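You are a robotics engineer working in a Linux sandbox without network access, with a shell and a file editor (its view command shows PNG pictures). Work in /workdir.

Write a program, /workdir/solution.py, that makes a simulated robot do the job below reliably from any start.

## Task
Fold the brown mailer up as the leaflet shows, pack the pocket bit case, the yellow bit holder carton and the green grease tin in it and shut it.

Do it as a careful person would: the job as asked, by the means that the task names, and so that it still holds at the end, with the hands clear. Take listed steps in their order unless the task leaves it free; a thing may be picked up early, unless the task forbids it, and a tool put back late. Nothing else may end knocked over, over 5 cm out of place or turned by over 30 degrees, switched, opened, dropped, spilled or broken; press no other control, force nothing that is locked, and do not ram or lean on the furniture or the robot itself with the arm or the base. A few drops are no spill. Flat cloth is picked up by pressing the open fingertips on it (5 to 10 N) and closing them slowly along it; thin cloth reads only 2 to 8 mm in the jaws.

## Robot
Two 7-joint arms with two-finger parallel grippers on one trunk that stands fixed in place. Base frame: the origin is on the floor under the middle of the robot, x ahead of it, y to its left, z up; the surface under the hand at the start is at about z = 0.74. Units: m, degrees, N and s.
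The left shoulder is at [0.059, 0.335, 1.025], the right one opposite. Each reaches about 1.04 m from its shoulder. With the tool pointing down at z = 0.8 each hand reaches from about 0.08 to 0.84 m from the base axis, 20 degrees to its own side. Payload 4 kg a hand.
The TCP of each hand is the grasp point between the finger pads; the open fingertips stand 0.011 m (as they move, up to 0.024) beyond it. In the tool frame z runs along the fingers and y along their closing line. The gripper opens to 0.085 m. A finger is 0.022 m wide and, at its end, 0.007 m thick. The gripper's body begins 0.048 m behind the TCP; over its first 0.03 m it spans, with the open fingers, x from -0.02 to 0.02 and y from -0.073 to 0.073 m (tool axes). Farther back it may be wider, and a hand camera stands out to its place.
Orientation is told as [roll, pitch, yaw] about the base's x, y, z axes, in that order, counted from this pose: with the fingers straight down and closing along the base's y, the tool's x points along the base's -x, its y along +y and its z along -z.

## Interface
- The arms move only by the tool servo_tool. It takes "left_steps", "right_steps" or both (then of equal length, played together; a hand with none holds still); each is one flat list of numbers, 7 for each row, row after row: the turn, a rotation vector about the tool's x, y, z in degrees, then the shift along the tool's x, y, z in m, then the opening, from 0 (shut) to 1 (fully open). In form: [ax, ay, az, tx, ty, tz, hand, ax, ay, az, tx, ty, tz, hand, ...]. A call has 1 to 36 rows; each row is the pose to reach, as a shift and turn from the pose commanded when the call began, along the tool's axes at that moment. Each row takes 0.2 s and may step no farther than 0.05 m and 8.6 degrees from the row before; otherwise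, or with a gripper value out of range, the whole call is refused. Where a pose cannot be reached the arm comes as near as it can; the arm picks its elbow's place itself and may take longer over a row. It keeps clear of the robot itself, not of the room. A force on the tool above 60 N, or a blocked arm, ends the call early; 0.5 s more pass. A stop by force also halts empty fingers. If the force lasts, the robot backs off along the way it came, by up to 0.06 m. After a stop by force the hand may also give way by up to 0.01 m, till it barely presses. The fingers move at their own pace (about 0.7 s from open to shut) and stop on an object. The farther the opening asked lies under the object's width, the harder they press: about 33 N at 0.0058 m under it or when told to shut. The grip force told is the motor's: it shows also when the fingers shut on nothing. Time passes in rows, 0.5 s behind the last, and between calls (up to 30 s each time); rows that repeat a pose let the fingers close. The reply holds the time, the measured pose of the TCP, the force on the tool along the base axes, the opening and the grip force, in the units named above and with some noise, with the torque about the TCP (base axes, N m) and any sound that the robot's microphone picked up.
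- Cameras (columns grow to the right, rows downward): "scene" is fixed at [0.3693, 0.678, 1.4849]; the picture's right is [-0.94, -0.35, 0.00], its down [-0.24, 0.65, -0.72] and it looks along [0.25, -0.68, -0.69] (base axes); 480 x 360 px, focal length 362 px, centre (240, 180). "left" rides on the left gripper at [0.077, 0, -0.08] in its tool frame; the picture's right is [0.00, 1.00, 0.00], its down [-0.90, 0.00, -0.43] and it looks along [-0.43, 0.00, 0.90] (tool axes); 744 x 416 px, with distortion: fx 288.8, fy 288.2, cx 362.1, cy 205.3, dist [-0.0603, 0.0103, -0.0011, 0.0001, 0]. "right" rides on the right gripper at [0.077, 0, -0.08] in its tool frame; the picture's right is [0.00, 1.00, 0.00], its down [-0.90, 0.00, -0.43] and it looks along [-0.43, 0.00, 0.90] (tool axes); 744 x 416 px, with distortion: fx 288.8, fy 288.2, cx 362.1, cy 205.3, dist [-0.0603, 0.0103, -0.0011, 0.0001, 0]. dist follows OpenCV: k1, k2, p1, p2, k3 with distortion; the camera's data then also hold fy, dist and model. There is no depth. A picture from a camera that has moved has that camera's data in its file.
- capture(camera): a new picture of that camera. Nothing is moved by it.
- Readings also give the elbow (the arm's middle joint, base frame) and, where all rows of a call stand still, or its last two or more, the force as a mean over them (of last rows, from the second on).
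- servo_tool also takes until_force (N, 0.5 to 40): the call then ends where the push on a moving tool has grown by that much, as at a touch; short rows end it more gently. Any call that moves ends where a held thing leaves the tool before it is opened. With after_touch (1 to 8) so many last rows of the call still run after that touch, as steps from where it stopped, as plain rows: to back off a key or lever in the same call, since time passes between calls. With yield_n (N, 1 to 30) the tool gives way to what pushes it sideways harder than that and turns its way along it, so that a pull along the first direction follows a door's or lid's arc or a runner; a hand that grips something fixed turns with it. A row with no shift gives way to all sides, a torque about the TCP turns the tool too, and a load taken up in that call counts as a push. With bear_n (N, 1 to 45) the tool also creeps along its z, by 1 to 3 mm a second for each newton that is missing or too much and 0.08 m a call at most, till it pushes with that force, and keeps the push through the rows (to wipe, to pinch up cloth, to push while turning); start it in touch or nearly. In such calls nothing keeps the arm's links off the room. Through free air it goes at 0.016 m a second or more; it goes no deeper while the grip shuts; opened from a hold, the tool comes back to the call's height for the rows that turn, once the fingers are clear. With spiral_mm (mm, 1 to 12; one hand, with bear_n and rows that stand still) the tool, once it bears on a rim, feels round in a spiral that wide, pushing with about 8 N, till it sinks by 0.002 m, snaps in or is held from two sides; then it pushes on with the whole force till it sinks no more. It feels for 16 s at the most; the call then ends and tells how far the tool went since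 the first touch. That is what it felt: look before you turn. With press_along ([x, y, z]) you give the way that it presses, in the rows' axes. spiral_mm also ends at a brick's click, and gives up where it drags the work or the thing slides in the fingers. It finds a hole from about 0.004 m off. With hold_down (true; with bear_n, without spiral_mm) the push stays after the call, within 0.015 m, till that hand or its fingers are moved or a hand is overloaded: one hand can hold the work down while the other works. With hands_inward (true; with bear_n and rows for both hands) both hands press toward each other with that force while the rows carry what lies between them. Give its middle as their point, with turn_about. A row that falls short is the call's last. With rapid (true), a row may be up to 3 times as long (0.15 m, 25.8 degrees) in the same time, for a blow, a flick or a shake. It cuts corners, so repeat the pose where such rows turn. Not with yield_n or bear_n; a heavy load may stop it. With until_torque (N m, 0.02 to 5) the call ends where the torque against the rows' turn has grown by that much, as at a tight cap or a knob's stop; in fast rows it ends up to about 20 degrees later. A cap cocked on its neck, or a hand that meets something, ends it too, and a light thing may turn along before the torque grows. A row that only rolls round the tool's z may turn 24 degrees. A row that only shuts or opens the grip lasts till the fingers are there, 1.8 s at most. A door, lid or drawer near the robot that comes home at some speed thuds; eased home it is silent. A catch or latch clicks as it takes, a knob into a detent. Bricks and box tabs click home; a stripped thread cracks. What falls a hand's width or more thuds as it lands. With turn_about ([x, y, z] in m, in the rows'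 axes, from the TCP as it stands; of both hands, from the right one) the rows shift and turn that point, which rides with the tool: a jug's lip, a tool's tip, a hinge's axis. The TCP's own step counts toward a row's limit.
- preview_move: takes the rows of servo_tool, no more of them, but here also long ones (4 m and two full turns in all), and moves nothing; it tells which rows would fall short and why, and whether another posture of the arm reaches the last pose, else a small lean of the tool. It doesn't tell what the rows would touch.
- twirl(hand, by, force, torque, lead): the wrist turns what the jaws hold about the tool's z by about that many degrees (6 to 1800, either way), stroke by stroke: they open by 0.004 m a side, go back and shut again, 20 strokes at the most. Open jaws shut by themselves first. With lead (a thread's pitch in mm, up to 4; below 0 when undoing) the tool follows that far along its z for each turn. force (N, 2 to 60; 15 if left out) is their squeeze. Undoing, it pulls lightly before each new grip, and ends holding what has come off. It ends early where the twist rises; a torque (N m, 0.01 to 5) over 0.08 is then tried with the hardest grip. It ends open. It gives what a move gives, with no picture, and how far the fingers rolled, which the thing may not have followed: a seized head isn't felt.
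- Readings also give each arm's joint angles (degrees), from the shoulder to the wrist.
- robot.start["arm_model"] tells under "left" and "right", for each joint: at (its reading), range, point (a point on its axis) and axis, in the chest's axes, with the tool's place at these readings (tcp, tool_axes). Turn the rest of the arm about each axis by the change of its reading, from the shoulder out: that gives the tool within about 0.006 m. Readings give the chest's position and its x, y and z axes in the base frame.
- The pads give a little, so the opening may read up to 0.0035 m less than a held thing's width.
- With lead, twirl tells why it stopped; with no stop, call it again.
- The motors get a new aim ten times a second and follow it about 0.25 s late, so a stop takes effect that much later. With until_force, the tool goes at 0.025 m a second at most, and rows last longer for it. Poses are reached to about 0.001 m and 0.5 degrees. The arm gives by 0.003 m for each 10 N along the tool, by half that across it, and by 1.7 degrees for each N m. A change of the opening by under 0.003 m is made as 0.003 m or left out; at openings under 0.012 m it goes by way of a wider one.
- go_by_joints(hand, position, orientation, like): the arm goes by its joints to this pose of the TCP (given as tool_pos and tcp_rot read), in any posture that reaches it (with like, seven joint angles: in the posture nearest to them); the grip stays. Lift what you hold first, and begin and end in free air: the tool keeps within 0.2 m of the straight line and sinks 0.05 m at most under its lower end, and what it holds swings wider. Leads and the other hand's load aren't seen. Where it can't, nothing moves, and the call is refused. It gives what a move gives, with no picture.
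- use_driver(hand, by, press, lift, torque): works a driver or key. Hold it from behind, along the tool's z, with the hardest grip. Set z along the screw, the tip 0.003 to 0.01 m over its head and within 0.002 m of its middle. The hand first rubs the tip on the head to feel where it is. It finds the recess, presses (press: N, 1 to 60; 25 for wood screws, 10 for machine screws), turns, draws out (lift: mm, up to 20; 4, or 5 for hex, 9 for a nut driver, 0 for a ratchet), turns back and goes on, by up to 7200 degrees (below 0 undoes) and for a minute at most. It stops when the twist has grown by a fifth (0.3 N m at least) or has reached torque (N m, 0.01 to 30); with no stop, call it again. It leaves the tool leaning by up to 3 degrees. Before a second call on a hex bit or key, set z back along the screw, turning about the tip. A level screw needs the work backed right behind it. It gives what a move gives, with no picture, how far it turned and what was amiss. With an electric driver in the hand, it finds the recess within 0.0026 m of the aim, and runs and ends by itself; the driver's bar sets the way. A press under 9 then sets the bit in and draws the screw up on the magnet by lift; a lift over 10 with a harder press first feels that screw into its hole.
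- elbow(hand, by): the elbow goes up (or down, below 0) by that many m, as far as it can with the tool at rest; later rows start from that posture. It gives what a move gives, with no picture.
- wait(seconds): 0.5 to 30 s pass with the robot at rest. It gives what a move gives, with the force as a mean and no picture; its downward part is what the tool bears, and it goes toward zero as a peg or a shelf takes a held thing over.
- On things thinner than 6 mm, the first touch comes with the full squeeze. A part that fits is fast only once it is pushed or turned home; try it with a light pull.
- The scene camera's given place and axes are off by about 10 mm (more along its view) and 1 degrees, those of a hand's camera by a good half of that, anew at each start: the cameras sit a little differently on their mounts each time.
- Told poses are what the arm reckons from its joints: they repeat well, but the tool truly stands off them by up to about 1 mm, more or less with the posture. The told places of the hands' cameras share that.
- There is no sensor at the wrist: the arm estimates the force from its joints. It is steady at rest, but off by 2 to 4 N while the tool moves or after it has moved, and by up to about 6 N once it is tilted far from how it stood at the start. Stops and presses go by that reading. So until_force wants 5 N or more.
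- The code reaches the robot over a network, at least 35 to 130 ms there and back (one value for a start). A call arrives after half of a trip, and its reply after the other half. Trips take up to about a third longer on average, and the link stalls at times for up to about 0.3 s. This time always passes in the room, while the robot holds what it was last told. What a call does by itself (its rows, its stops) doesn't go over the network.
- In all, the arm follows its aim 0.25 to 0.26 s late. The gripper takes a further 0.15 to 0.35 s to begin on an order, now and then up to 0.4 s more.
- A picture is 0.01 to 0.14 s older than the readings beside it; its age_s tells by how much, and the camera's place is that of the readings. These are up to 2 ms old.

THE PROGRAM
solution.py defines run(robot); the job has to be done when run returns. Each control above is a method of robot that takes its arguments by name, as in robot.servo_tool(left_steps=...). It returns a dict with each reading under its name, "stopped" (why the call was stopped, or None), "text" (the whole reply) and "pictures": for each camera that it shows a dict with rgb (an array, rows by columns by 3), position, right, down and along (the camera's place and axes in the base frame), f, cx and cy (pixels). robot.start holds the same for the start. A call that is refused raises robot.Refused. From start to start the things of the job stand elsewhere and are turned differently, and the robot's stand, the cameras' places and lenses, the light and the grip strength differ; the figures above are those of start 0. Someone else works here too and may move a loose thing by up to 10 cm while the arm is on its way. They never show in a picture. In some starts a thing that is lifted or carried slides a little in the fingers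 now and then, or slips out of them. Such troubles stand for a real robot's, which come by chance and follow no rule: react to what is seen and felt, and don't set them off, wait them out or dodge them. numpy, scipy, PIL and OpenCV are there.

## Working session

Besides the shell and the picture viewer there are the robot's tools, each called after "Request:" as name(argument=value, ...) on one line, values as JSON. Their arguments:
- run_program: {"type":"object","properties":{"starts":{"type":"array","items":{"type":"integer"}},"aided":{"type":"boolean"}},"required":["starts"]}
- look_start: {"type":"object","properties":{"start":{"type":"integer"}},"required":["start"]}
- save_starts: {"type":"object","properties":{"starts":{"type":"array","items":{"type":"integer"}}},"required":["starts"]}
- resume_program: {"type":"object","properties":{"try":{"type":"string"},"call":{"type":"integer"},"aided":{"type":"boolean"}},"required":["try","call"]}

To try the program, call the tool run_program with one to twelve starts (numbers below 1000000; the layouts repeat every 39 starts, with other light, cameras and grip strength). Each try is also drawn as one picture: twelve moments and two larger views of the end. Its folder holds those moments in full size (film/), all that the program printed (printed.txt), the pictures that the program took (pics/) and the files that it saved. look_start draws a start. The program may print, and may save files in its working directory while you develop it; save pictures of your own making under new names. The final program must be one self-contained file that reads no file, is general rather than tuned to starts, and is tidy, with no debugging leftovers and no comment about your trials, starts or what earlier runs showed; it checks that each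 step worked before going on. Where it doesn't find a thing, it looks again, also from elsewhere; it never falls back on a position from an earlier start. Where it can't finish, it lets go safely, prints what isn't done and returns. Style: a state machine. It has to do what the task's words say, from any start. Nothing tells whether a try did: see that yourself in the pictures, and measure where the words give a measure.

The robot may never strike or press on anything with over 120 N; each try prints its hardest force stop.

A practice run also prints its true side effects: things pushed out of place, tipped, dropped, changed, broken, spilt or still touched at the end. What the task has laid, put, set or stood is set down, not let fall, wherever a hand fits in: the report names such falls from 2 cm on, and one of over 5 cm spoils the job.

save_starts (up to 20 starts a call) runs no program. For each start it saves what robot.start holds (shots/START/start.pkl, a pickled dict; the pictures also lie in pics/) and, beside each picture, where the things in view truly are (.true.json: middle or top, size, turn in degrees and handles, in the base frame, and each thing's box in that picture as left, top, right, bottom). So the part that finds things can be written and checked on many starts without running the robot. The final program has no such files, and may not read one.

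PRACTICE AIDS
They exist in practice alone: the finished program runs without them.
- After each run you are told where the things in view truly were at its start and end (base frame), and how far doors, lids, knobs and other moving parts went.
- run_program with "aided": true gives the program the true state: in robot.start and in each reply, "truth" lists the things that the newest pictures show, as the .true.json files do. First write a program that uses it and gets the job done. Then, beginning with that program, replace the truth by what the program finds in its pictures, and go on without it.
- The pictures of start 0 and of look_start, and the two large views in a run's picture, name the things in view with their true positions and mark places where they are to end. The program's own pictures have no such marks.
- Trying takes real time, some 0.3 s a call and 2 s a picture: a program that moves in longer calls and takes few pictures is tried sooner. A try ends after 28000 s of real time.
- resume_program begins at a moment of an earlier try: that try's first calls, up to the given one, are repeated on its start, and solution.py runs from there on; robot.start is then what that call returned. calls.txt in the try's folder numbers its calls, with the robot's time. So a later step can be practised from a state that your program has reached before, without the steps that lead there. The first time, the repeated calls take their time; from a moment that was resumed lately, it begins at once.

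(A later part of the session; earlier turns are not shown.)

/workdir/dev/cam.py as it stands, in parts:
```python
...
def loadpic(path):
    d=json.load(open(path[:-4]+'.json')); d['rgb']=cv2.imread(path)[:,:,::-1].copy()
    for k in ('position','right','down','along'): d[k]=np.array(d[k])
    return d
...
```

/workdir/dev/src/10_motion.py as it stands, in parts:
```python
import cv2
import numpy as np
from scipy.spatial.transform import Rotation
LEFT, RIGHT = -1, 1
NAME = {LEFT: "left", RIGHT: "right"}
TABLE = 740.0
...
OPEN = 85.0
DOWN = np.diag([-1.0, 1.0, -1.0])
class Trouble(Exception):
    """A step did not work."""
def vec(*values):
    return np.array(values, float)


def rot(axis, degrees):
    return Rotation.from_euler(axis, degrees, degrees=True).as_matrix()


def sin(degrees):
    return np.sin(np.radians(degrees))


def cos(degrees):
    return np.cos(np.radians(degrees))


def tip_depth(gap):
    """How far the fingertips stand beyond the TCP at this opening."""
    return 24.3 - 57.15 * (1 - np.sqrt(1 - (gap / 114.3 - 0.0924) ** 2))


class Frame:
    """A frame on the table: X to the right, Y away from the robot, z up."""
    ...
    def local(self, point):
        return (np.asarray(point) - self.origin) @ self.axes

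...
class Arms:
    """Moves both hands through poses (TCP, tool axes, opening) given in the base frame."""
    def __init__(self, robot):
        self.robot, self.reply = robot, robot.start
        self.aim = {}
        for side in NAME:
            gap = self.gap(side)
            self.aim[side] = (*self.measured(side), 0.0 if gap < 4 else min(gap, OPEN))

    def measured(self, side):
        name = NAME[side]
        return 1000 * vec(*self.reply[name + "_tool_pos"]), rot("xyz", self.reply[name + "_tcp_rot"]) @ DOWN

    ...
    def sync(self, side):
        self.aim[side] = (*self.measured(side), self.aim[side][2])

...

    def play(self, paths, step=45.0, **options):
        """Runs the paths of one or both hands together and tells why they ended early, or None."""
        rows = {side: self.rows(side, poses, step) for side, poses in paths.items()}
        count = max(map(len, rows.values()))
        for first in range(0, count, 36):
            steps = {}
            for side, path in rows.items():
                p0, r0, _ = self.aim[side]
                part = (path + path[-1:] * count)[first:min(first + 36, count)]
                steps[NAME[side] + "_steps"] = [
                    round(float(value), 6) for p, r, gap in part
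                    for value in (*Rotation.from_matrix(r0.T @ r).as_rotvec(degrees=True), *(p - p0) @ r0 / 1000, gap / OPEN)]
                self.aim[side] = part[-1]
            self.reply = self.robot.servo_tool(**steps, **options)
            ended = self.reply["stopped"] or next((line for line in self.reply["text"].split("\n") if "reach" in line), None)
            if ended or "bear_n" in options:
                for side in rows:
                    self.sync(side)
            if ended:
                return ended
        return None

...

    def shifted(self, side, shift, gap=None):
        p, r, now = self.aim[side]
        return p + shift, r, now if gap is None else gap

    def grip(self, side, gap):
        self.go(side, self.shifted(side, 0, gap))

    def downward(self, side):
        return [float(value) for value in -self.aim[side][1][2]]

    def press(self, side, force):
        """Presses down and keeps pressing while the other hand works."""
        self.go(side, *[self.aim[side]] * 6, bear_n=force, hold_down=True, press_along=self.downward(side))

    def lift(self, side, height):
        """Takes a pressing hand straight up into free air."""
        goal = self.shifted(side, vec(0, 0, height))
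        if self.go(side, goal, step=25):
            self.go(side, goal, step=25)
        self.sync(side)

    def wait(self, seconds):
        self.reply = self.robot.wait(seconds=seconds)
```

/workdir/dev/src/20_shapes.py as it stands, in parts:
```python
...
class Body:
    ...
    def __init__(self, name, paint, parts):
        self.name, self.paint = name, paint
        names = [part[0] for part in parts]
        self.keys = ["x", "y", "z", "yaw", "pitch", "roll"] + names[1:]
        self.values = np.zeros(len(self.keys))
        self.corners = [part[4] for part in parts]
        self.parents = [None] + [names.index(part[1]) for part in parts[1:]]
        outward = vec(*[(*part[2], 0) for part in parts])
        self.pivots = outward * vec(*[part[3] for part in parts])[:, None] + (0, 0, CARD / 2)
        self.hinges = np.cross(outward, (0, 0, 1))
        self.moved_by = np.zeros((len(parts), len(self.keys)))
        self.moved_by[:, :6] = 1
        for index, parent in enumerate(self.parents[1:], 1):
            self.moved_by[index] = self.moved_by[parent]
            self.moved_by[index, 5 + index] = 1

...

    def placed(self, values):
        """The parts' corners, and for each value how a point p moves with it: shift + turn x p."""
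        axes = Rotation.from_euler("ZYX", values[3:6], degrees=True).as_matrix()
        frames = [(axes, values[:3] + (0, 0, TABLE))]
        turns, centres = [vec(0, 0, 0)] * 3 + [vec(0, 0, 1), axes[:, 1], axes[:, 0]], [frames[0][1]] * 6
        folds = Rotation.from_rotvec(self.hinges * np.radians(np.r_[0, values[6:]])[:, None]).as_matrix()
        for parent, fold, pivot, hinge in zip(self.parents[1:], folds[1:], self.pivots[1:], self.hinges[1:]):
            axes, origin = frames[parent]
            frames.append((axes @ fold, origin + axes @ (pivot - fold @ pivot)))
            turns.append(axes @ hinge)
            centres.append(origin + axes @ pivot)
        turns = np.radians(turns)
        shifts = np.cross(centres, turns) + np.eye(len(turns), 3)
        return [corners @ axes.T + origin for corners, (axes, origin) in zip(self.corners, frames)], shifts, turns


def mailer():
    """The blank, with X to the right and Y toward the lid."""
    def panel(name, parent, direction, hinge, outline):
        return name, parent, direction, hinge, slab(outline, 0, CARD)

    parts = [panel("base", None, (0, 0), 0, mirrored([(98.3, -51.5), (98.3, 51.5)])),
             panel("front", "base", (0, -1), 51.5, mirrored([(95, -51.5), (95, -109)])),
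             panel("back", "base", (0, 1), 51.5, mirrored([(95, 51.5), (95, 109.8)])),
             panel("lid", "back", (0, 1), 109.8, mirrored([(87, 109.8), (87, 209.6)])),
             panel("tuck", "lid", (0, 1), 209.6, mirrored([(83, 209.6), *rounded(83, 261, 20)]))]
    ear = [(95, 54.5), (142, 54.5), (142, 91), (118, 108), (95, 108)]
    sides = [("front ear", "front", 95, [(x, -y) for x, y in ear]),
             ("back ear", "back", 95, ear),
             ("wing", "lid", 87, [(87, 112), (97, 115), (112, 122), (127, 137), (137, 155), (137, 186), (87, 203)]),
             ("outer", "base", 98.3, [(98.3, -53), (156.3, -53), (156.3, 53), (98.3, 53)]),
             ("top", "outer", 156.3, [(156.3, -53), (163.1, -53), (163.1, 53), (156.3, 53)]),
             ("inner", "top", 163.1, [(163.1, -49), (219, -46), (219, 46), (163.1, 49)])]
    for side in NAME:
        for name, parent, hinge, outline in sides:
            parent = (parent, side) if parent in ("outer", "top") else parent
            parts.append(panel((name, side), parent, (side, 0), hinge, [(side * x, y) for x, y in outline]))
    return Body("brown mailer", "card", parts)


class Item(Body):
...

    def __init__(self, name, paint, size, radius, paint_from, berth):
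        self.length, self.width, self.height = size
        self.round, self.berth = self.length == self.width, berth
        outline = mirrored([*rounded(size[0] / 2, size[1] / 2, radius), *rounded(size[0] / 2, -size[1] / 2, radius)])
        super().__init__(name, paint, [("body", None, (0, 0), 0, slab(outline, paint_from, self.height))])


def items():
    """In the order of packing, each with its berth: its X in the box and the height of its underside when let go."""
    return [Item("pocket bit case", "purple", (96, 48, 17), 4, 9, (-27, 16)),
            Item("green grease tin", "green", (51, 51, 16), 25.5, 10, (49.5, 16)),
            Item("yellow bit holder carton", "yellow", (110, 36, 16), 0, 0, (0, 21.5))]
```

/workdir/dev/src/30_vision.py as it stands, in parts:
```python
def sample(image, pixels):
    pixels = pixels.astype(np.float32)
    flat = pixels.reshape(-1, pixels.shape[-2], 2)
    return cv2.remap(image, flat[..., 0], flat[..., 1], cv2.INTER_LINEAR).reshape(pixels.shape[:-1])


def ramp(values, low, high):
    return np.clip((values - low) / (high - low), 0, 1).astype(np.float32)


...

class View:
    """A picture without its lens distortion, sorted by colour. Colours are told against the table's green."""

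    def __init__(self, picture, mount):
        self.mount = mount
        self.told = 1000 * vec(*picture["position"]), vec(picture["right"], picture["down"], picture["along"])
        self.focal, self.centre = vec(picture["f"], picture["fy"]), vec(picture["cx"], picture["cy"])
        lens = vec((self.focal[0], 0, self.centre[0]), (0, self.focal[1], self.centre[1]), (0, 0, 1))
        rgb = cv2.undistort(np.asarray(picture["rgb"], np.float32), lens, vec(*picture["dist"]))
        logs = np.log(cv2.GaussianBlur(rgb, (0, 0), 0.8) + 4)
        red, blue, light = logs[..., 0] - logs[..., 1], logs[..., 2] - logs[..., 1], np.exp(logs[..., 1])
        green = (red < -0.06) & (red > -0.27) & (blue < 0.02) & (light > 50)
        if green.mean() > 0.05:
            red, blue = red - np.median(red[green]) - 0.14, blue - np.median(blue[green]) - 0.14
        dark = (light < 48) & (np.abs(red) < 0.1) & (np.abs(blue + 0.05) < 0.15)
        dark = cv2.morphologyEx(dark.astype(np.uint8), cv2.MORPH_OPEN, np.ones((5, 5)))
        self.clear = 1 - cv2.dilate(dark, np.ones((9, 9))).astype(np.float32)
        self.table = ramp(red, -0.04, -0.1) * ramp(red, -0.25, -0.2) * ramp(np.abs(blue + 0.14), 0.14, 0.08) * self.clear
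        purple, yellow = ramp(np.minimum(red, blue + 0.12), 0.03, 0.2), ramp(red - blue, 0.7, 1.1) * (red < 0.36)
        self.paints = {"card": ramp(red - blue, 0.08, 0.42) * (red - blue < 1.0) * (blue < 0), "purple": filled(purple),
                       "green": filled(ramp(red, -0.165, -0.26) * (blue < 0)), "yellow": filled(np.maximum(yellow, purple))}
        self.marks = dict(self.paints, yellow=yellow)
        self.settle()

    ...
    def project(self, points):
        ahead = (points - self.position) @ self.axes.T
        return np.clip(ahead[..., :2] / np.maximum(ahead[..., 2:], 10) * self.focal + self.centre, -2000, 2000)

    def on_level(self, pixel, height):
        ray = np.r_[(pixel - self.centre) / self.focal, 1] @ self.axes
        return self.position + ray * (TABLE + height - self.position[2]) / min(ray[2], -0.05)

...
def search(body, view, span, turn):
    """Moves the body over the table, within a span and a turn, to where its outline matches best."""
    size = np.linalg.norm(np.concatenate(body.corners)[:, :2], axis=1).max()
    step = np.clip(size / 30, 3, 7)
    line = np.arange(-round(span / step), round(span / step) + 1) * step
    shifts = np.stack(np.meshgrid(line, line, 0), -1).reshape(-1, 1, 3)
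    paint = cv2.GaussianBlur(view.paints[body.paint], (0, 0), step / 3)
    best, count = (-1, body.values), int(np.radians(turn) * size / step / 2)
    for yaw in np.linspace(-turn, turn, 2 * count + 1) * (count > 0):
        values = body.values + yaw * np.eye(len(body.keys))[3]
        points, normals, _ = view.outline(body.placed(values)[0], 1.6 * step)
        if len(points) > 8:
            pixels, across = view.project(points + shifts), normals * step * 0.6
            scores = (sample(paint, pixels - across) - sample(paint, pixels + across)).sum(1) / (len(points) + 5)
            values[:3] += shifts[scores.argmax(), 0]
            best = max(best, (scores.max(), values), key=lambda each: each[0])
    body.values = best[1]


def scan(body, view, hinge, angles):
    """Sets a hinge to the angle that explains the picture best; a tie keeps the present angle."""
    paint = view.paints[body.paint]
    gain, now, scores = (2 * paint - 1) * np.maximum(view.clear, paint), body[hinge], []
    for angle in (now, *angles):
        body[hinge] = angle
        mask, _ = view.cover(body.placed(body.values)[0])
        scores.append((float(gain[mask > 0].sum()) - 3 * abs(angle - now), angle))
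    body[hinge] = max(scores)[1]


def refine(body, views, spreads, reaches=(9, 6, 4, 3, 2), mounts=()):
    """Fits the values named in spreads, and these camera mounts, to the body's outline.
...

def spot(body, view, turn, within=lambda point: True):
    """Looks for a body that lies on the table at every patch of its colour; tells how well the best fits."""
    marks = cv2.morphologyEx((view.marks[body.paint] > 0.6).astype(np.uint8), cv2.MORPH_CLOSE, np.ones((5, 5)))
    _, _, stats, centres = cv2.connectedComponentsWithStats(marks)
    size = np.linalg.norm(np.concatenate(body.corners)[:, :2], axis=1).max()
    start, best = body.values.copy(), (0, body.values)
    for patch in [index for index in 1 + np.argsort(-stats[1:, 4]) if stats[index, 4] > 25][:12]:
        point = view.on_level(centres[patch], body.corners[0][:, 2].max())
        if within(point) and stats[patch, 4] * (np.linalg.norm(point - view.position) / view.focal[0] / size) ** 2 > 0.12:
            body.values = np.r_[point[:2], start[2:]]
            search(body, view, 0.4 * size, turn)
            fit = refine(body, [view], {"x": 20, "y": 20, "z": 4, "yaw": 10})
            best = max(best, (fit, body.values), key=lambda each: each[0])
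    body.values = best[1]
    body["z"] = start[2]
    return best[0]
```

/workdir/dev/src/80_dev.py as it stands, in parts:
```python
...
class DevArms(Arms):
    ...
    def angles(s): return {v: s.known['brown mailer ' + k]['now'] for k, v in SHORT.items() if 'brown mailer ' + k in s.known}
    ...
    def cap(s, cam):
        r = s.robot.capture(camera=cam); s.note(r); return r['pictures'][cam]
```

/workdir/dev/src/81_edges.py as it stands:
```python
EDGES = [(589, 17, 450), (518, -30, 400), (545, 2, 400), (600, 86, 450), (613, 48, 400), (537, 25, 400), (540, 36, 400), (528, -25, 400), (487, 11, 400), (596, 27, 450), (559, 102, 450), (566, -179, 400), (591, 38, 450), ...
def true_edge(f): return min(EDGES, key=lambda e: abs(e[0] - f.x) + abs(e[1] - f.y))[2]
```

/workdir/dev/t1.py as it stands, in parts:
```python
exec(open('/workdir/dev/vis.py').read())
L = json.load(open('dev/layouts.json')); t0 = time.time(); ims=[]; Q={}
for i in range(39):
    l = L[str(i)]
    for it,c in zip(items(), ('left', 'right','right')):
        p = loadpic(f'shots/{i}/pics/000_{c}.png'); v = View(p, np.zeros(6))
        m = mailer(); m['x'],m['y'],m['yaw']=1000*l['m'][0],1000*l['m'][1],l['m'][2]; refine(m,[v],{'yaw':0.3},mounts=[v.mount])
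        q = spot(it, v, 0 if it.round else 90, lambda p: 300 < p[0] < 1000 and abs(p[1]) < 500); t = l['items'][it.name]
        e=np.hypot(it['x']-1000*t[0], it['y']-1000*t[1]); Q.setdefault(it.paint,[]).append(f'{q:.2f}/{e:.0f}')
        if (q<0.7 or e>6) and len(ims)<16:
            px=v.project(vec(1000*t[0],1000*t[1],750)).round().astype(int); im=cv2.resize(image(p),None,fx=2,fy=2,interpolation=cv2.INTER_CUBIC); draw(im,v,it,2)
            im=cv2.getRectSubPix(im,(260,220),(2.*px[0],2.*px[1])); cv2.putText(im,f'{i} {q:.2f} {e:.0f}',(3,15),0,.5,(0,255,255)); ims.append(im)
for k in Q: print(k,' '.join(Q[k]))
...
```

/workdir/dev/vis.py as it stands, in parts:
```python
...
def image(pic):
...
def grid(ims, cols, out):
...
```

View /workdir/view/p.png

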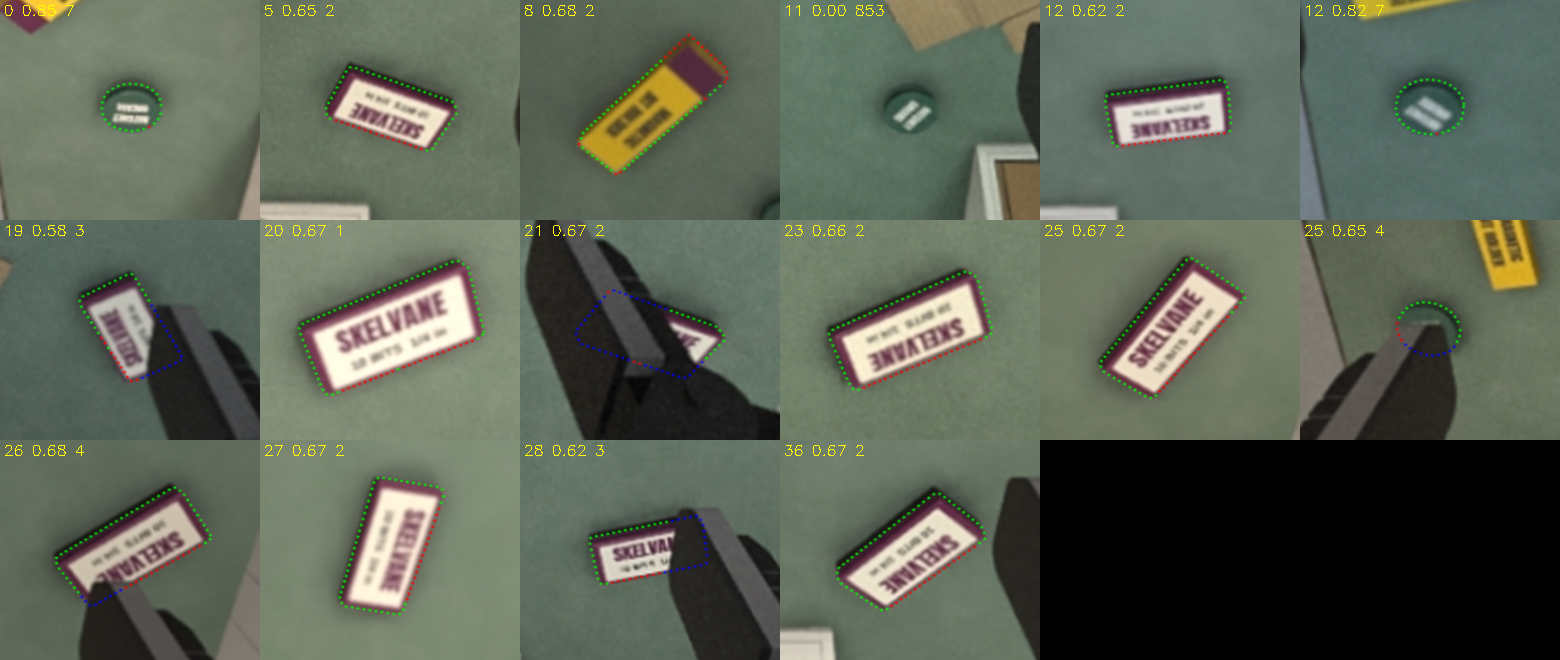

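```bash
cd /workdir && python3 - <<'E'
exec(open('/workdir/dev/vis.py').read())
p = loadpic('shots/11/pics/000_right.png'); v = View(p, np.zeros(6))
rgb=image(p)[:,:,::-1].astype(np.float32); l=np.log(cv2.GaussianBlur(rgb,(0,0),.8)+4); red=l[...,0]-l[...,1]
grid([cv2.cvtColor((255*x).astype(np.uint8),cv2.COLOR_GRAY2BGR) for x in (ramp(red,-.4,0),v.paints['green'])],2,'view/p.png')
E
```

```text
(no output)
```

View /workdir/view/p.png

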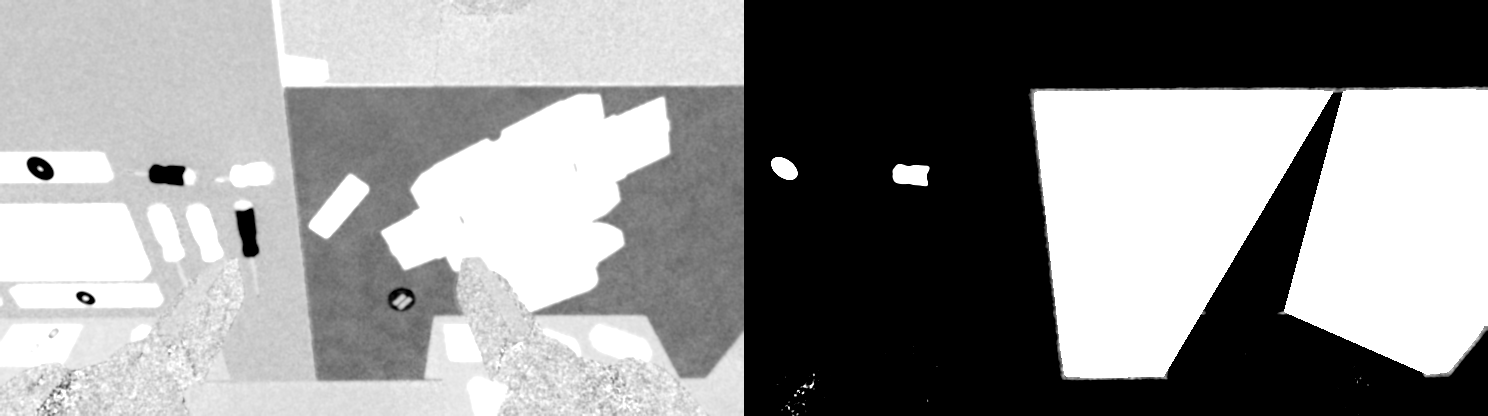

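```bash
cd /workdir && python3 - <<'E'
s=open('dev/src/30_vision.py').read()
s=s.replace('''class View:''','''class Camera:
    """What is learnt about a hand camera: the error of its mount and how the table's green looks in it."""

    def __init__(self):
        self.mount, self.green = np.zeros(6), None

    def balance(self, red, blue, light):
        """Takes the colour cast out of the log ratios of red and blue to green."""
        if self.green is None:
            table = (light > 50) & (np.abs(red - np.percentile(red[light > 50], 8)) < 0.04)
            self.green = np.median(red[table]), np.median(blue[table])
        table = (light > 50) & (np.abs(red - self.green[0]) < 0.05) & (np.abs(blue - self.green[1]) < 0.07)
        green = (np.median(red[table]), np.median(blue[table])) if table.mean() > 0.08 else self.green
        return red - green[0] - 0.14, blue - green[1] - 0.14


class View:''')
s=s.replace('''    def __init__(self, picture, mount):
        self.mount = mount
''','''    def __init__(self, picture, camera):
        self.mount = camera.mount
''')
a=s.index('        red, blue, light = logs'); b=s.index('        dark = (light < 48)')
s=s[:a]+'''        light = np.exp(logs[..., 1])
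        red, blue = camera.balance(logs[..., 0] - logs[..., 1], logs[..., 2] - logs[..., 1], light)
'''+s[b:]
s=s.replace('ramp(red, -0.165, -0.26)','ramp(red, -0.17, -0.28)')
open('dev/src/30_vision.py','w').write(s)
E
sed -i 's/View(p, np.zeros(6))/View(p, Camera())/' dev/t1.py; python3 dev/t1.py; grep -n "reach" -m3 runs/0*/printed.txt | cut -c1-420 | head -8; grep -h "held thing" runs/0*/printed.txt | cut -c1-300 | head -2
```

```text
purple 0.94/2 0.90/3 0.94/3 0.94/2 0.93/1 0.65/2 0.89/1 0.94/2 0.70/2 0.94/1 0.81/2 0.89/1 0.62/2 0.84/1 0.94/1 0.93/3 0.93/1 0.94/1 0.91/2 0.58/3 0.67/1 0.67/2 0.86/1 0.66/2 0.93/2 0.67/2 0.68/4 0.67/2 0.62/3 0.95/2 0.84/2 0.94/2 0.93/1 0.95/0 0.95/2 0.94/1 0.67/2 0.69/2 0.95/1
green 0.82/6 0.86/5 0.92/2 0.91/2 0.86/2 0.88/2 0.87/3 0.86/5 0.82/4 0.88/3 0.86/2 0.81/5 0.78/6 0.88/3 0.86/2 0.82/3 0.88/2 0.87/2 0.90/2 0.77/3 0.86/3 0.88/3 0.87/2 0.88/4 0.87/2 0.64/4 0.89/1 0.82/2 0.87/4 0.88/1 0.82/5 0.84/3 0.81/4 0.90/2 0.83/3 0.88/2 0.88/5 0.86/5 0.82/2
yellow 0.86/1 0.88/3 0.89/4 0.85/5 0.89/1 0.92/2 0.91/2 0.90/1 0.68/2 0.92/1 0.88/2 0.86/1 0.91/2 0.82/3 0.87/3 0.94/3 0.90/1 0.82/3 0.87/0 0.90/4 0.85/0 0.87/2 0.84/1 0.90/1 0.88/5 0.76/1 0.85/5 0.83/0 0.86/0 0.81/4 0.90/1 0.80/2 0.87/2 0.78/3 0.89/1 0.85/1 0.85/1 0.69/1 0.90/3
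7.404970407485962
runs/003_start0/printed.txt:10:left hand out of reach, approached as far as the arm can: row 4 (row 4: joint 6 at its end (1 is at the shoulder); short by 0.011 m and 1.0 degrees)
runs/003_start0/printed.txt:22:dict_keys(['stopped', 'text', 't', 'left_tool_pos', 'left_tcp_rot', 'left_force', 'left_ft_torque', 'left_width', 'left_finger_force', 'left_joint angles', 'left_elbow', 'left hand out of reach, approached as far as the arm can', 'right_tool_pos', 'right_tcp_rot', 'right_force', 'right_ft_torque', 'right_width', 'right_finger_force', 'right_joint angles', 'right_elbow', "left joints all
runs/004_start0/printed.txt:1:STOP None ['left hand out of reach, approached as far as the arm can: row 10 (row 10: joint 4 at its end (1 is at the shoulder); short by 0.015 m and 1.0 degrees)']
runs/004_start0/printed.txt:2:STOP None ['left hand out of reach, approached as far as the arm can: row 1 (row 1: joint 4 at its end (1 is at the shoulder); short by 0.027 m and 1.0 degrees)']
runs/004_start0/printed.txt:3:STOP None ['left hand out of reach, approached as far as the arm can: row 1 (row 1: joint 4 at its end (1 is at the shoulder); short by 0.025 m and 0.0 degrees)']
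runs/006_start1/printed.txt:1:STOP None ['right hand out of reach, approached as far as the arm can: row 10 (row 10: joint 6, 7 at its end (1 is at the shoulder); short by 0.005 m and 4.0 degrees)']
runs/006_start1/printed.txt:2:STOP None ['right hand out of reach, approached as far as the arm can: row 1 (row 1: joint 6, 7 at its end (1 is at the shoulder); short by 0.034 m and 7.0 degrees)']
runs/014_start22/printed.txt:2:STOP None ["left hand out of reach, approached as far as the arm can: row 4 (row 4: the arm would meet the robot's body; short by 0.022 m and 0.0 degrees)"]
STOP stopped in row 3 (right hand): the held thing left the tool; the comma []
   ENDED ['right'] stopped in row 4 (right hand): the held thing left the tool; the commanded pose is now the measured one
```

```bash
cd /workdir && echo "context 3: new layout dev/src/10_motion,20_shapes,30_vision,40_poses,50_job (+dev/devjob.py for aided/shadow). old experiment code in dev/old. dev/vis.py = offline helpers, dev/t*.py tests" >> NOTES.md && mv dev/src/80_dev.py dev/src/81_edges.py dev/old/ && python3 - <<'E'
s=open('dev/src/10_motion.py').read()
s=s.replace('import cv2\n','import re\n\nimport cv2\n')
a=s.index('    def play('); b=s.index('    def shifted(')
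s=s[:a]+'''    def play(self, paths, step=45.0, carrying=False, **options):
        """Runs the paths of one or both hands together, no farther than step in a row."""
        rows = {side: self.rows(side, poses, step) for side, poses in paths.items()}
        count = max(map(len, rows.values()))
        rows = {side: (path + path[-1:] * count)[:count] for side, path in rows.items()}
        for first in range(0, count, 36):
            steps = {}
            for side, path in rows.items():
                p0, r0, _ = self.aim[side]
                steps[NAME[side] + "_steps"] = [
                    round(float(value), 6) for p, r, gap in path[first:first + 36]
                    for value in (*Rotation.from_matrix(r0.T @ r).as_rotvec(degrees=True), *(p - p0) @ r0 / 1000, gap / OPEN)]
            self.reply = self.robot.servo_tool(**steps, **options)
            lines = self.reply["text"].split("\\n")
            self.clicks += any("heard" in line and "click" in line for line in lines)
            ended = self.reply["stopped"] or next((line for line in lines if "out of reach" in line), None)
            for side, path in rows.items():
                self.aim[side] = path[first:first + 36][-1]
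                if ended or "bear_n" in options:
                    self.sync(side)
            if ended and "held thing" in ended and not carrying:
                done = first + int((re.findall(r"row (\\d+)", ended) or [1])[0]) - 1
                return self.play({side: path[min(done, count - 1):] for side, path in rows.items()}, step, **options)
            if ended:
                raise Trouble(ended)

    def go(self, side, *poses, step=45.0, **options):
        self.play({side: poses}, step, **options)

    def arc(self, side, pose, first, last, by=6):
        """Follows a pose that depends on an angle."""
        self.go(side, *map(pose, np.linspace(first, last, int(abs(last - first) / by) + 2)))

'''+s[b:]
s=s.replace('''        self.aim = {}
''','''        self.aim, self.clicks = {}, 0
''')
a=s.index('    def grip('); 
s=s[:a]+'''    def grip(self, side, gap):
        self.go(side, self.shifted(side, 0, gap))

    def bear(self, side, poses, force, **options):
        """Runs a path while the hand presses down."""
        self.go(side, *poses, step=12, bear_n=force, press_along=[float(value) for value in -self.aim[side][1][2]], **options)

    def press(self, side, force):
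        """Presses down and keeps pressing while the other hand works."""
        self.bear(side, [self.aim[side]] * 6, force, hold_down=True)

    def withdraw(self, side, shift):
        """Takes a hand that may be pressing into free air."""
        self.go(side, self.shifted(side, vec(*shift)), step=25)
        self.sync(side)

    def wait(self, seconds):
        self.reply = self.robot.wait(seconds=seconds)


'''
open('dev/src/10_motion.py','w').write(s)

s=open('dev/src/30_vision.py').read()
a=s.index('def spot(')
s=s[:a]+'''def spot(body, view, turn):
    """Looks for a body on the green table at every patch of its colour; tells how well the best one fits."""
    marks = cv2.morphologyEx((view.marks[body.paint] > 0.6).astype(np.uint8), cv2.MORPH_CLOSE, np.ones((5, 5)))
    _, _, stats, centres = cv2.connectedComponentsWithStats(marks)
    ring = (body.size + 12) * vec(*[(cos(angle), sin(angle), 0) for angle in range(0, 360, 10)])
    start, best = body.values.copy(), (0, body.values)
    for patch in [index for index in 1 + np.argsort(-stats[1:, 4]) if stats[index, 4] > 25][:12]:
        point = view.on_level(centres[patch], start[2] + body.corners[0][:, 2].max())
        area = stats[patch, 4] * (np.linalg.norm(point - view.position) / view.focal[0]) ** 2
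        around = sample(np.maximum(view.table, view.paints["card"]), view.project(point + ring)).mean()
        if area > 0.12 * body.size ** 2 and around > (0.3 if isinstance(body, Item) else 0.1):
            body.values = np.r_[point[:2], start[2:]]
            search(body, view, 0.4 * body.size, turn)
            fit = refine(body, [view], {"x": 20, "y": 20, "z": 2, "yaw": 10})
            best = max(best, (fit, body.values), key=lambda each: each[0])
    body.values = best[1] if best[0] > FOUND else start
    body["z"] = start[2]
    return best[0]


class Table:
    """A map of the places where bare table has been seen."""
    CELL = 2

    def __init__(self):
        self.cells = np.stack(np.meshgrid(np.arange(200, 1000, self.CELL), np.arange(-650, 650, self.CELL), TABLE), -1)[:, :, 0]
        self.bare = np.zeros(self.cells.shape[:2], np.uint8)

    def add(self, view):
        seen = sample(view.table, view.project(self.cells)) * ((self.cells - view.position) @ view.axes[2] > 50)
        self.bare |= cv2.morphologyEx((seen > 0.5).astype(np.uint8), cv2.MORPH_OPEN, np.ones((5, 5)))

    def front_edge(self):
        rows = (np.abs(self.cells[:, 0, 1]) < 300) & self.bare.any(1)
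        return np.percentile(self.cells[0, self.bare[rows].argmax(1), 0], 30) - self.CELL / 2

    def covered(self, parts):
        mask = np.zeros_like(self.bare)
        for corners in parts:
            cv2.fillConvexPoly(mask, cv2.convexHull(np.int32((corners - self.cells[0, 0])[:, :2] / self.CELL + 0.5)), 1)
        return mask

    def distance(self, mask):
        return self.CELL * cv2.distanceTransform((mask == 0).astype(np.uint8), cv2.DIST_L2, 5)


'''
s=s.replace('''    size = np.linalg.norm(np.concatenate(body.corners)[:, :2], axis=1).max()
    step = np.clip(size / 30, 3, 7)''','''    step = np.clip(body.size / 30, 3, 7)''').replace('np.radians(turn) * size / step','np.radians(turn) * body.size / step')
s='FOUND = 0.5\n\n\n'+s
open('dev/src/30_vision.py','w').write(s)
s=open('dev/src/20_shapes.py').read()
s=s.replace('''        self.parents =''','''        self.size = np.linalg.norm(np.concatenate(self.corners)[:, :2], axis=1).max()
        self.parents =''')
s=s.replace('''    def placed(self, values):''','''    def parts(self):
        return self.placed(self.values)[0]

    def placed(self, values):''')
open('dev/src/20_shapes.py','w').write(s)
E
sed -i 's/body.placed(body.values)\[0\]/body.parts()/' dev/src/30_vision.py
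cat > dev/src/40_poses.py <<'E'
def upright(point, yaw, gap):
    return point + vec(0, 0, tip_depth(gap)), rot("z", yaw) @ DOWN, gap


def parked(side):
    return upright(vec(450, -side * 380, TABLE + 230), -side * 45, 40)


def lookout(box, side):
    """Beside the mailer, clear of it and of the other hand, with all of it in the picture."""
    return Frame(box.x, box.y, -90).pose(side, (215, -45, 185), 40, out=40, turn=50)


def under_lid(box, angle, x=58):
    """The left fingers under the tuck flap, with the back wall at this angle."""
    depth = 11 * abs(cos(angle)) + 13 * abs(sin(angle)) + 1.4
    at = x, 51.5 + 178 * cos(angle) + depth * sin(angle), 1.4 + 178 * sin(angle) - depth * cos(angle)
    return box.pose(LEFT, at, 0, out=72, turn=90, swing=np.interp(angle, [70, 140], [0, 25]))


def under_front(box, angle):
    """The left fingers as a ramp under the edge of the front wall."""
    along, outside = vec(-cos(angle), sin(angle)), vec(-sin(angle), -cos(angle))
    overlap = np.interp(angle, [0, 35], [28, 12]) * (vec(-sin(30), cos(30)) if angle < 60 else along)
    return box.pose(LEFT, (65, *(vec(-51.5, 1.4) + 57.5 * along + 1.4 * outside - overlap)), 0, back=-30, spot=(-11, 0))


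def behind_ear(box, side, end, angle):
    """Shut fingers on the outside of an ear; the end is 1 at the back wall and -1 at the front."""
    depth = 1.4 + 11 * abs(cos(angle)) + 4 * abs(sin(angle))
    x, inward = 95 + 36 * cos(angle) + depth * sin(angle), 36 * sin(angle) - depth * cos(angle)
    y = 53.6 - inward if end > 0 else inward - 51.5
    return box.pose(side, (x, y, 19), 0, out=45, swing=np.interp(angle, [90, 150], [0, -15]) * (end > 0))


def on_front(box, side, gap, away=0):
    return box.pose(side, (35 + away / 2, -51.8, 21.4 + away), gap, out=35, back=-1, turn=90)


def on_lid(box, side, angle, gap, away=0):
    radius = 105 + away / 2
    return box.pose(side, (76 + 0.87 * away, 51.5 + radius * cos(angle), 1.4 + radius * sin(angle)), gap, out=60, back=90 - angle, turn=90)


def on_side(box, side, gap, away=0):
    return box.pose(side, (94.9, -5 - away * sin(30), 30 + away * cos(30)), gap, back=-30)


def on_tuck(box, side, angle, gap, away=0):
    radius = 27 + 0.17 * away
    return box.pose(side, (52 + away, 53 - radius * sin(angle), 159.5 + radius * cos(angle)), gap, out=80, back=-angle, turn=270)


def at_wing(box, side, x, y, gap):
    """The front fingertip at this distance behind the upright lid, level with the wing's tip."""
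    return box.pose(side, (x, 52.5 + y, 113), gap, out=80, turn=90, spot=(0, gap / 2))


def behind_wing(box, side, angle):
    depth = np.interp(angle, [0, 60, 110], [13, 7, 2])
    return at_wing(box, side, 87 + 35 * cos(angle) + depth * sin(angle), depth * cos(angle) - 35 * sin(angle),
                   np.interp(angle, [30, 80, 110, 145], [0, 45, 45, 34]))


def astride_tuck(box, side, angle, tuck=112):
    """One finger on the lid and one on the tuck flap, which keeps the flap bent in while the lid comes down."""
    back = np.interp(angle, [0, 20, 62, 90], [0, 0, -27, -15])
    corner = vec(52.5 - 99.8 * sin(angle), 59.7 + 99.8 * cos(angle))
    tip = corner + 30 * vec(-sin(angle + tuck), cos(angle + tuck)) + 1.4 * vec(cos(angle + tuck), sin(angle + tuck))
    outside = vec(cos(angle), sin(angle))
    gap = (1.4 - (tip - corner) @ outside) / (vec(cos(back), -sin(back)) @ outside)
    return box.pose(side, (40, *tip), gap, back=back, turn=90, spot=(0, gap / 2))


def over_lid(box, side, angle, back=0):
    at = 40, 52.5 - 72 * sin(angle) + 1.4 * cos(angle), 59.7 + 72 * cos(angle) + 1.4 * sin(angle)
    return box.pose(side, at, 55, back=back, turn=90, spot=(0, -27.5))


E
cat > dev/src/50_job.py <<'E'
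REACH = 728
GRIP_DEPTH = 9
LOCKED = {"outer": 89.5, "top": 92.5, "inner": 87, "front ear": 89.4, "back ear": 89.4}


def require(condition, complaint):
    if not condition:
        raise Trouble(complaint)


class Job:
    """The state machine. Each state does one step, checks it and names the next state."""

    def __init__(self, robot):
        self.robot, self.arms = robot, Arms(robot)
        self.cameras, self.table = {side: Camera() for side in NAME}, Table()
        self.box, self.items = mailer(), items()
        self.slack = {hinge: 2.0 for hinge in self.box.keys[6:]}
        self.edge, self.holds, self.locked, self.packed = None, {}, [], []

    # Looking

    def look(self, side):
        return View(self.robot.capture(camera=NAME[side])["pictures"][NAME[side]], self.cameras[side])

    def see(self, side, expected=()):
        """Measures the mailer from where the hand stands, with these hinges thought to be at these angles."""
        view, box = self.look(side), self.box
        for hinge, angle in dict(expected).items():
            box[hinge] = angle
        start = box.values.copy()
        for span, turn in ((14, 4), (126, 35)):
            box.values = start.copy()
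            search(box, view, span, turn)
            for hinge in dict(expected):
                scan(box, view, hinge, range(-40, 131, 4))
            if refine(box, [view], {"x": 10, "y": 10, "yaw": 5, **self.slack, **dict.fromkeys(expected, 10)}) > FOUND:
                return box.frame
        box.values = start
        raise Trouble("the mailer is not where it was, or not in the shape it should have")

    def inspect(self, side, expected=()):
        self.arms.go(side, lookout(self.box.frame, side))
        return self.see(side, expected)

    def overviews(self):
        """Pictures of the table from ever new places."""
        for x, y, yaw in ((520, 330, 10), (640, 200, 90), (480, 120, 10), (640, 400, 170), (400, 330, 90)):
            for side in (RIGHT, LEFT):
                self.arms.go(side, parked(side), upright(vec(x, -side * y, TABLE + 250), -side * yaw, 40))
                yield self.look(side)
                self.arms.go(side, upright(vec(450, -side * 380, TABLE + 230), -side * 80, 40), parked(side))

    def find(self, body, views):
        """Finds a body in the first of these pictures that shows it, or else looks about for it."""
        turn = 180 if body is self.box else 0 if body.round else 90
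        require(any(spot(body, view, turn) > FOUND for view in itertools.chain(views, self.overviews())), f"the {body.name} is not to be seen")

    # Holding

    def hold(self, side, part):
        """Has this hand, and no other, hold the mailer down by its front wall, its lid or its side wall."""
        arms = self.arms
        if self.holds.get(side) != part:
            if part == "lid":
                self.hold(-side, "front")
            else:
                self.release(-side)
            self.release(side)
            box = self.inspect(side)
            if part == "lid":
                angle = min(self.box["back"], 85)
                arms.go(side, box.pose(side, (200, 20, 190), 70, out=45, turn=45), on_lid(box, side, angle, 70, 90), on_lid(box, side, angle, 70))
                arms.go(side, *[on_lid(box, side, angle, 0)] * 4)
                arms.arc(side, lambda angle: on_lid(box, side, angle, 0), angle, 91)
                self.box["back"] = 90
            else:
                grip = on_front if part == "front" else on_side
                arms.go(side, grip(box, side, 40, 90), grip(box, side, 40))
                arms.go(side, *[grip(box, side, 0)] * 4)
            self.holds[side] = part
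            arms.press(side, 8 if part == "lid" else 10)
            require(1 < arms.gap(side) < 13, f"the fingers have missed the mailer's {part}")
        self.release(-side)

    def release(self, side):
        if self.holds.pop(side, None):
            self.arms.grip(side, 40)
            self.arms.withdraw(side, -110 * self.arms.aim[side][1][:, 2])
            self.arms.go(side, lookout(self.box.frame, side))

    def drag(self, x, near, far):
        """Slides the mailer square to the table's edge, till it stands no more than near before or far beyond x."""
        for _ in range(7):
            box, flat = self.box.frame, self.box["back"] < 20
            turn = (-90 - box.yaw + 180) % 360 - 180
            if -near < box.x - x < far and abs(box.y) < 15 and abs(turn) < 3:
                return
            start = box.point(0, 40 * flat, 0)
            end = start + (0.01, 0, 0) if abs(turn) > 70 else Frame(x, 0, -90).point(0, 40 * flat, 0)
            end = end + (end - start) * (0.08 + 3 / np.linalg.norm(end - start))
            turn = np.clip(turn, -70, 70)
            yaw = -45 - turn / 2 if flat else -turn
            side = LEFT if yaw > 10 else RIGHT
            self.arms.go(-side, parked(-side))
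            self.arms.go(side, upright(start + (0, 0, 170), yaw, OPEN))
            if np.linalg.norm(self.see(side).origin - box.origin) > 6:
                continue
            self.arms.go(side, upright(start + (0, 0, 30), yaw, OPEN), upright(start + (0, 0, 6), yaw, OPEN))
            self.arms.bear(side, [self.arms.aim[side]] * 3, 15)
            height = self.arms.aim[side][0][2] - tip_depth(OPEN) - TABLE
            self.arms.bear(side, [upright(end + (0, 0, height), yaw + turn, OPEN)], 15)
            self.arms.withdraw(side, (0, 0, 170))
            self.box["yaw"] = (box.yaw + turn + 270) % 360 - 270
            self.box.values[:2] = (end - rot("z", self.box["yaw"]) @ (0, 40 * flat, 0))[:2]
            self.see(side)
        raise Trouble("the mailer does not slide into place")

    def slide(self, x):
        """Slides the mailer along with the right hand, which presses on its floor, and lets it go."""
        self.arms.bear(RIGHT, [self.arms.shifted(RIGHT, vec(x - self.box["x"], 0, 0))], 15)
        self.box["x"] += 0.92 * (x - self.box["x"])
        self.arms.withdraw(RIGHT, (0, 0, 90))

    def workplace(self):
        return max(505, self.edge + 90)

    # Carrying

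    def grasp(self, item):
        """The hand, its frame and its outward lean for taking an item across its width."""
        side = LEFT if item["y"] > 0 else RIGHT
        shoulder = vec(59, -side * 335, 1025)
        toward = shoulder - item.frame.origin
        inward = np.degrees(np.arctan2(side * toward[1], side * toward[0]))
        for lean in range(0, 49, 6):
            middle = (inward + 90 + side * 90) % 360 - 180 - side * 90 + 90 if lean else -90
            yaw = middle if item.round else middle + (item["yaw"] - middle + 90) % 180 - 90
            frame = Frame(item["x"], item["y"], yaw)
            position, axes, _ = frame.pose(side, (0, 0, 70), OPEN, out=lean, back=-4, turn=90)
            if np.linalg.norm(position - 309.5 * axes[:, 2] - shoulder) < REACH:
                return side, frame, lean
        raise Trouble(f"the {item.name} lies out of reach")

    def pick(self, item):
        """Lifts an item a little; tells the hand that has it."""
        arms, side = self.arms, None
        for _ in range(5):
            last, (side, frame, lean) = side, self.grasp(item)
            if side != last:
                arms.go(-side, parked(-side))
                arms.go(side, upright(vec(min(frame.x, 650), -side * max(abs(frame.y), 250), TABLE + 170), -side * 120, OPEN))

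            def over(height, gap):
                lowest = item["z"] + item.height - GRIP_DEPTH + 6 * sin(lean)
                return frame.pose(side, (0, 0, lowest + height), gap, out=lean, back=-4, turn=90)

            arms.go(side, over(60, OPEN))
            aimed = item.values.copy()
            self.find(item, [self.look(side)])
            if np.linalg.norm(item.values[:2] - aimed[:2]) < 8 and np.allclose(arms.aim[side][0], over(60, OPEN)[0]):
                break
        else:
            raise Trouble(f"the {item.name} does not lie still")
        side, frame, lean = self.grasp(item)
        arms.go(side, over(20, item.width + 16), over(0, item.width + 16), step=15)
        arms.go(side, *[over(0, item.width + 3)] * 2, *[over(0, item.width - item.squeeze)] * 4)
        self.carried = side, item, arms.measured(side), item.values.copy()
        self.carry(over(25, item.width - item.squeeze), step=12)
        return side

    def carry(self, *poses, step=30.0):
        """Moves the carried item and measures where it then is."""
        side, item, (p0, r0), values = self.carried
        self.arms.go(side, *poses, step=step, carrying=True)
        p1, r1 = self.arms.measured(side)
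        item.values[:3] = p1 + r1 @ r0.T @ (values[:3] + (0, 0, TABLE) - p0) - (0, 0, TABLE)
        item.values[3:] = Rotation.from_matrix(r1 @ r0.T @ Rotation.from_euler("ZYX", values[3:], degrees=True).as_matrix()).as_euler("ZYX", degrees=True)
        require(self.measure(item, side, {"x": 4, "y": 4, "z": 2, "yaw": 1, "pitch": 4}), f"the {item.name} has slipped out of the fingers")
        self.carried = side, item, (p1, r1), item.values.copy()

    def measure(self, item, side, spreads):
        return refine(item, [self.look(side)], spreads, reaches=(16, 10, 6, 4, 3, 2)) > 0.4

    def unload(self, gap, *retreat):
        side = self.carried[0]
        self.arms.go(side, *[self.arms.shifted(side, 0, gap)] * 4)
        self.carried = None
        self.arms.go(side, *[self.arms.shifted(side, vec(*shift)) for shift in retreat], step=15)

    # States

    def survey(self):
        """Finds the things and the table's edge, and learns how each hand camera sits from pictures of the blank."""
        arms, box = self.arms, self.box
        views = {side: [View(self.robot.start["pictures"][NAME[side]], self.cameras[side])] for side in NAME}
        arms.play({side: [parked(side)] for side in NAME})
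        self.find(box, views[LEFT] + views[RIGHT])
        x, y, _ = box.frame.point(0, 50, 0)
        middle = Frame(np.clip(x, 450, 590), np.clip(y, -90, 90), -90)
        for side in NAME:
            for pose in (parked(side), lookout(Frame(self.box["x"], middle.y, -90), side), middle.pose(side, (50, -50, 220), 40, turn=5),
                         middle.pose(side, (60, 0, 200), 40, out=20, turn=90), middle.pose(side, (80, 10, 170), 40, turn=175)):
                arms.go(side, pose)
                views[side].append(self.look(side))
            arms.go(side, middle.pose(side, (200, -30, 220), 40, turn=90), parked(side))
        self.calibrate(views[LEFT] + views[RIGHT])
        for view in views[LEFT] + views[RIGHT]:
            self.table.add(view)
        self.edge = self.table.front_edge()
        for item in self.items:
            self.find(item, [view for pair in zip(*views.values()) for view in pair])
        return self.make_room

    def calibrate(self, views):
        mounts = [camera.mount for camera in self.cameras.values()]
        fit = refine(self.box, views, {"x": 20, "y": 20, "yaw": 5}, (20, 14, 9, 6, 4, 3, 2, 2), mounts)
        require(fit > 0.7, "the pictures of the blank do not agree")

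    def make_room(self):
        """Moves items that lie in the way of the folding, or too far off for an upright hand."""
        box, table = self.box, self.table
        work = Frame(self.workplace(), 0, -90)
        swept = [vec(*[work.point(x, y, 0) for x in (-295, 295) for y in (-50, 15)])]
        turn = (-90 - box["yaw"] + 180) % 360 - 180
        stations = [(*box.frame.point(0, 40, 0)[:2], box["yaw"] + part * turn) for part in ((0, 0.6) if abs(turn) > 70 else (0,))]
        stations += [(self.edge + 78, 0, box["yaw"] + turn), (work.x + 40, 0, box["yaw"] + turn)]
        for first, last in zip(stations, stations[1:]):
            for x, y, yaw in np.linspace(first, last, 20):
                swept += box.placed(np.r_[Frame(x, y, yaw).point(0, -40, 0)[:2], 0, yaw, box.values[4:]])[0]
        needed = table.covered(swept)
        for item in self.items:
            if table.distance(needed)[table.covered(item.parts()) > 0].min() > 8 and self.grasp(item)[2] == 0:
                continue
            side = self.pick(item)
            taken = needed | table.covered([other.parts()[0] for other in self.items if other is not item])
            room = table.distance(taken | 1 - (table.bare | table.distance(table.covered(item.parts())).__lt__(12)))
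            span = np.linalg.norm(table.cells[..., :2] - (59, -side * 335), axis=-1)
            merit = np.minimum(room, item.size + 30) - 0.03 * np.linalg.norm(table.cells - item.frame.origin, axis=-1)
            merit[(span > 685) | (-side * table.cells[..., 1] < 200)] = -np.inf
            shift = table.cells.reshape(-1, 3)[merit.argmax()] - item.frame.origin
            self.carry(self.arms.shifted(side, shift))
            self.arms.go(side, self.arms.shifted(side, vec(0, 0, 1.5 - item["z"])), step=6)
            item["z"] = item["pitch"] = item["roll"] = 0
            self.unload(item.width + 14, (0, 0, 70))
            self.arms.go(side, upright(self.arms.aim[side][0] + (-40, 0, 70), -side * 120, 40), parked(side))
        return self.lift_back_wall

    def lift_back_wall(self):
        """Tips the blank over the table's edge to get a finger under the lid, and bends the back wall up."""
        arms = self.arms
        self.drag(self.edge + 38, 7, 6)
        box = self.box.frame
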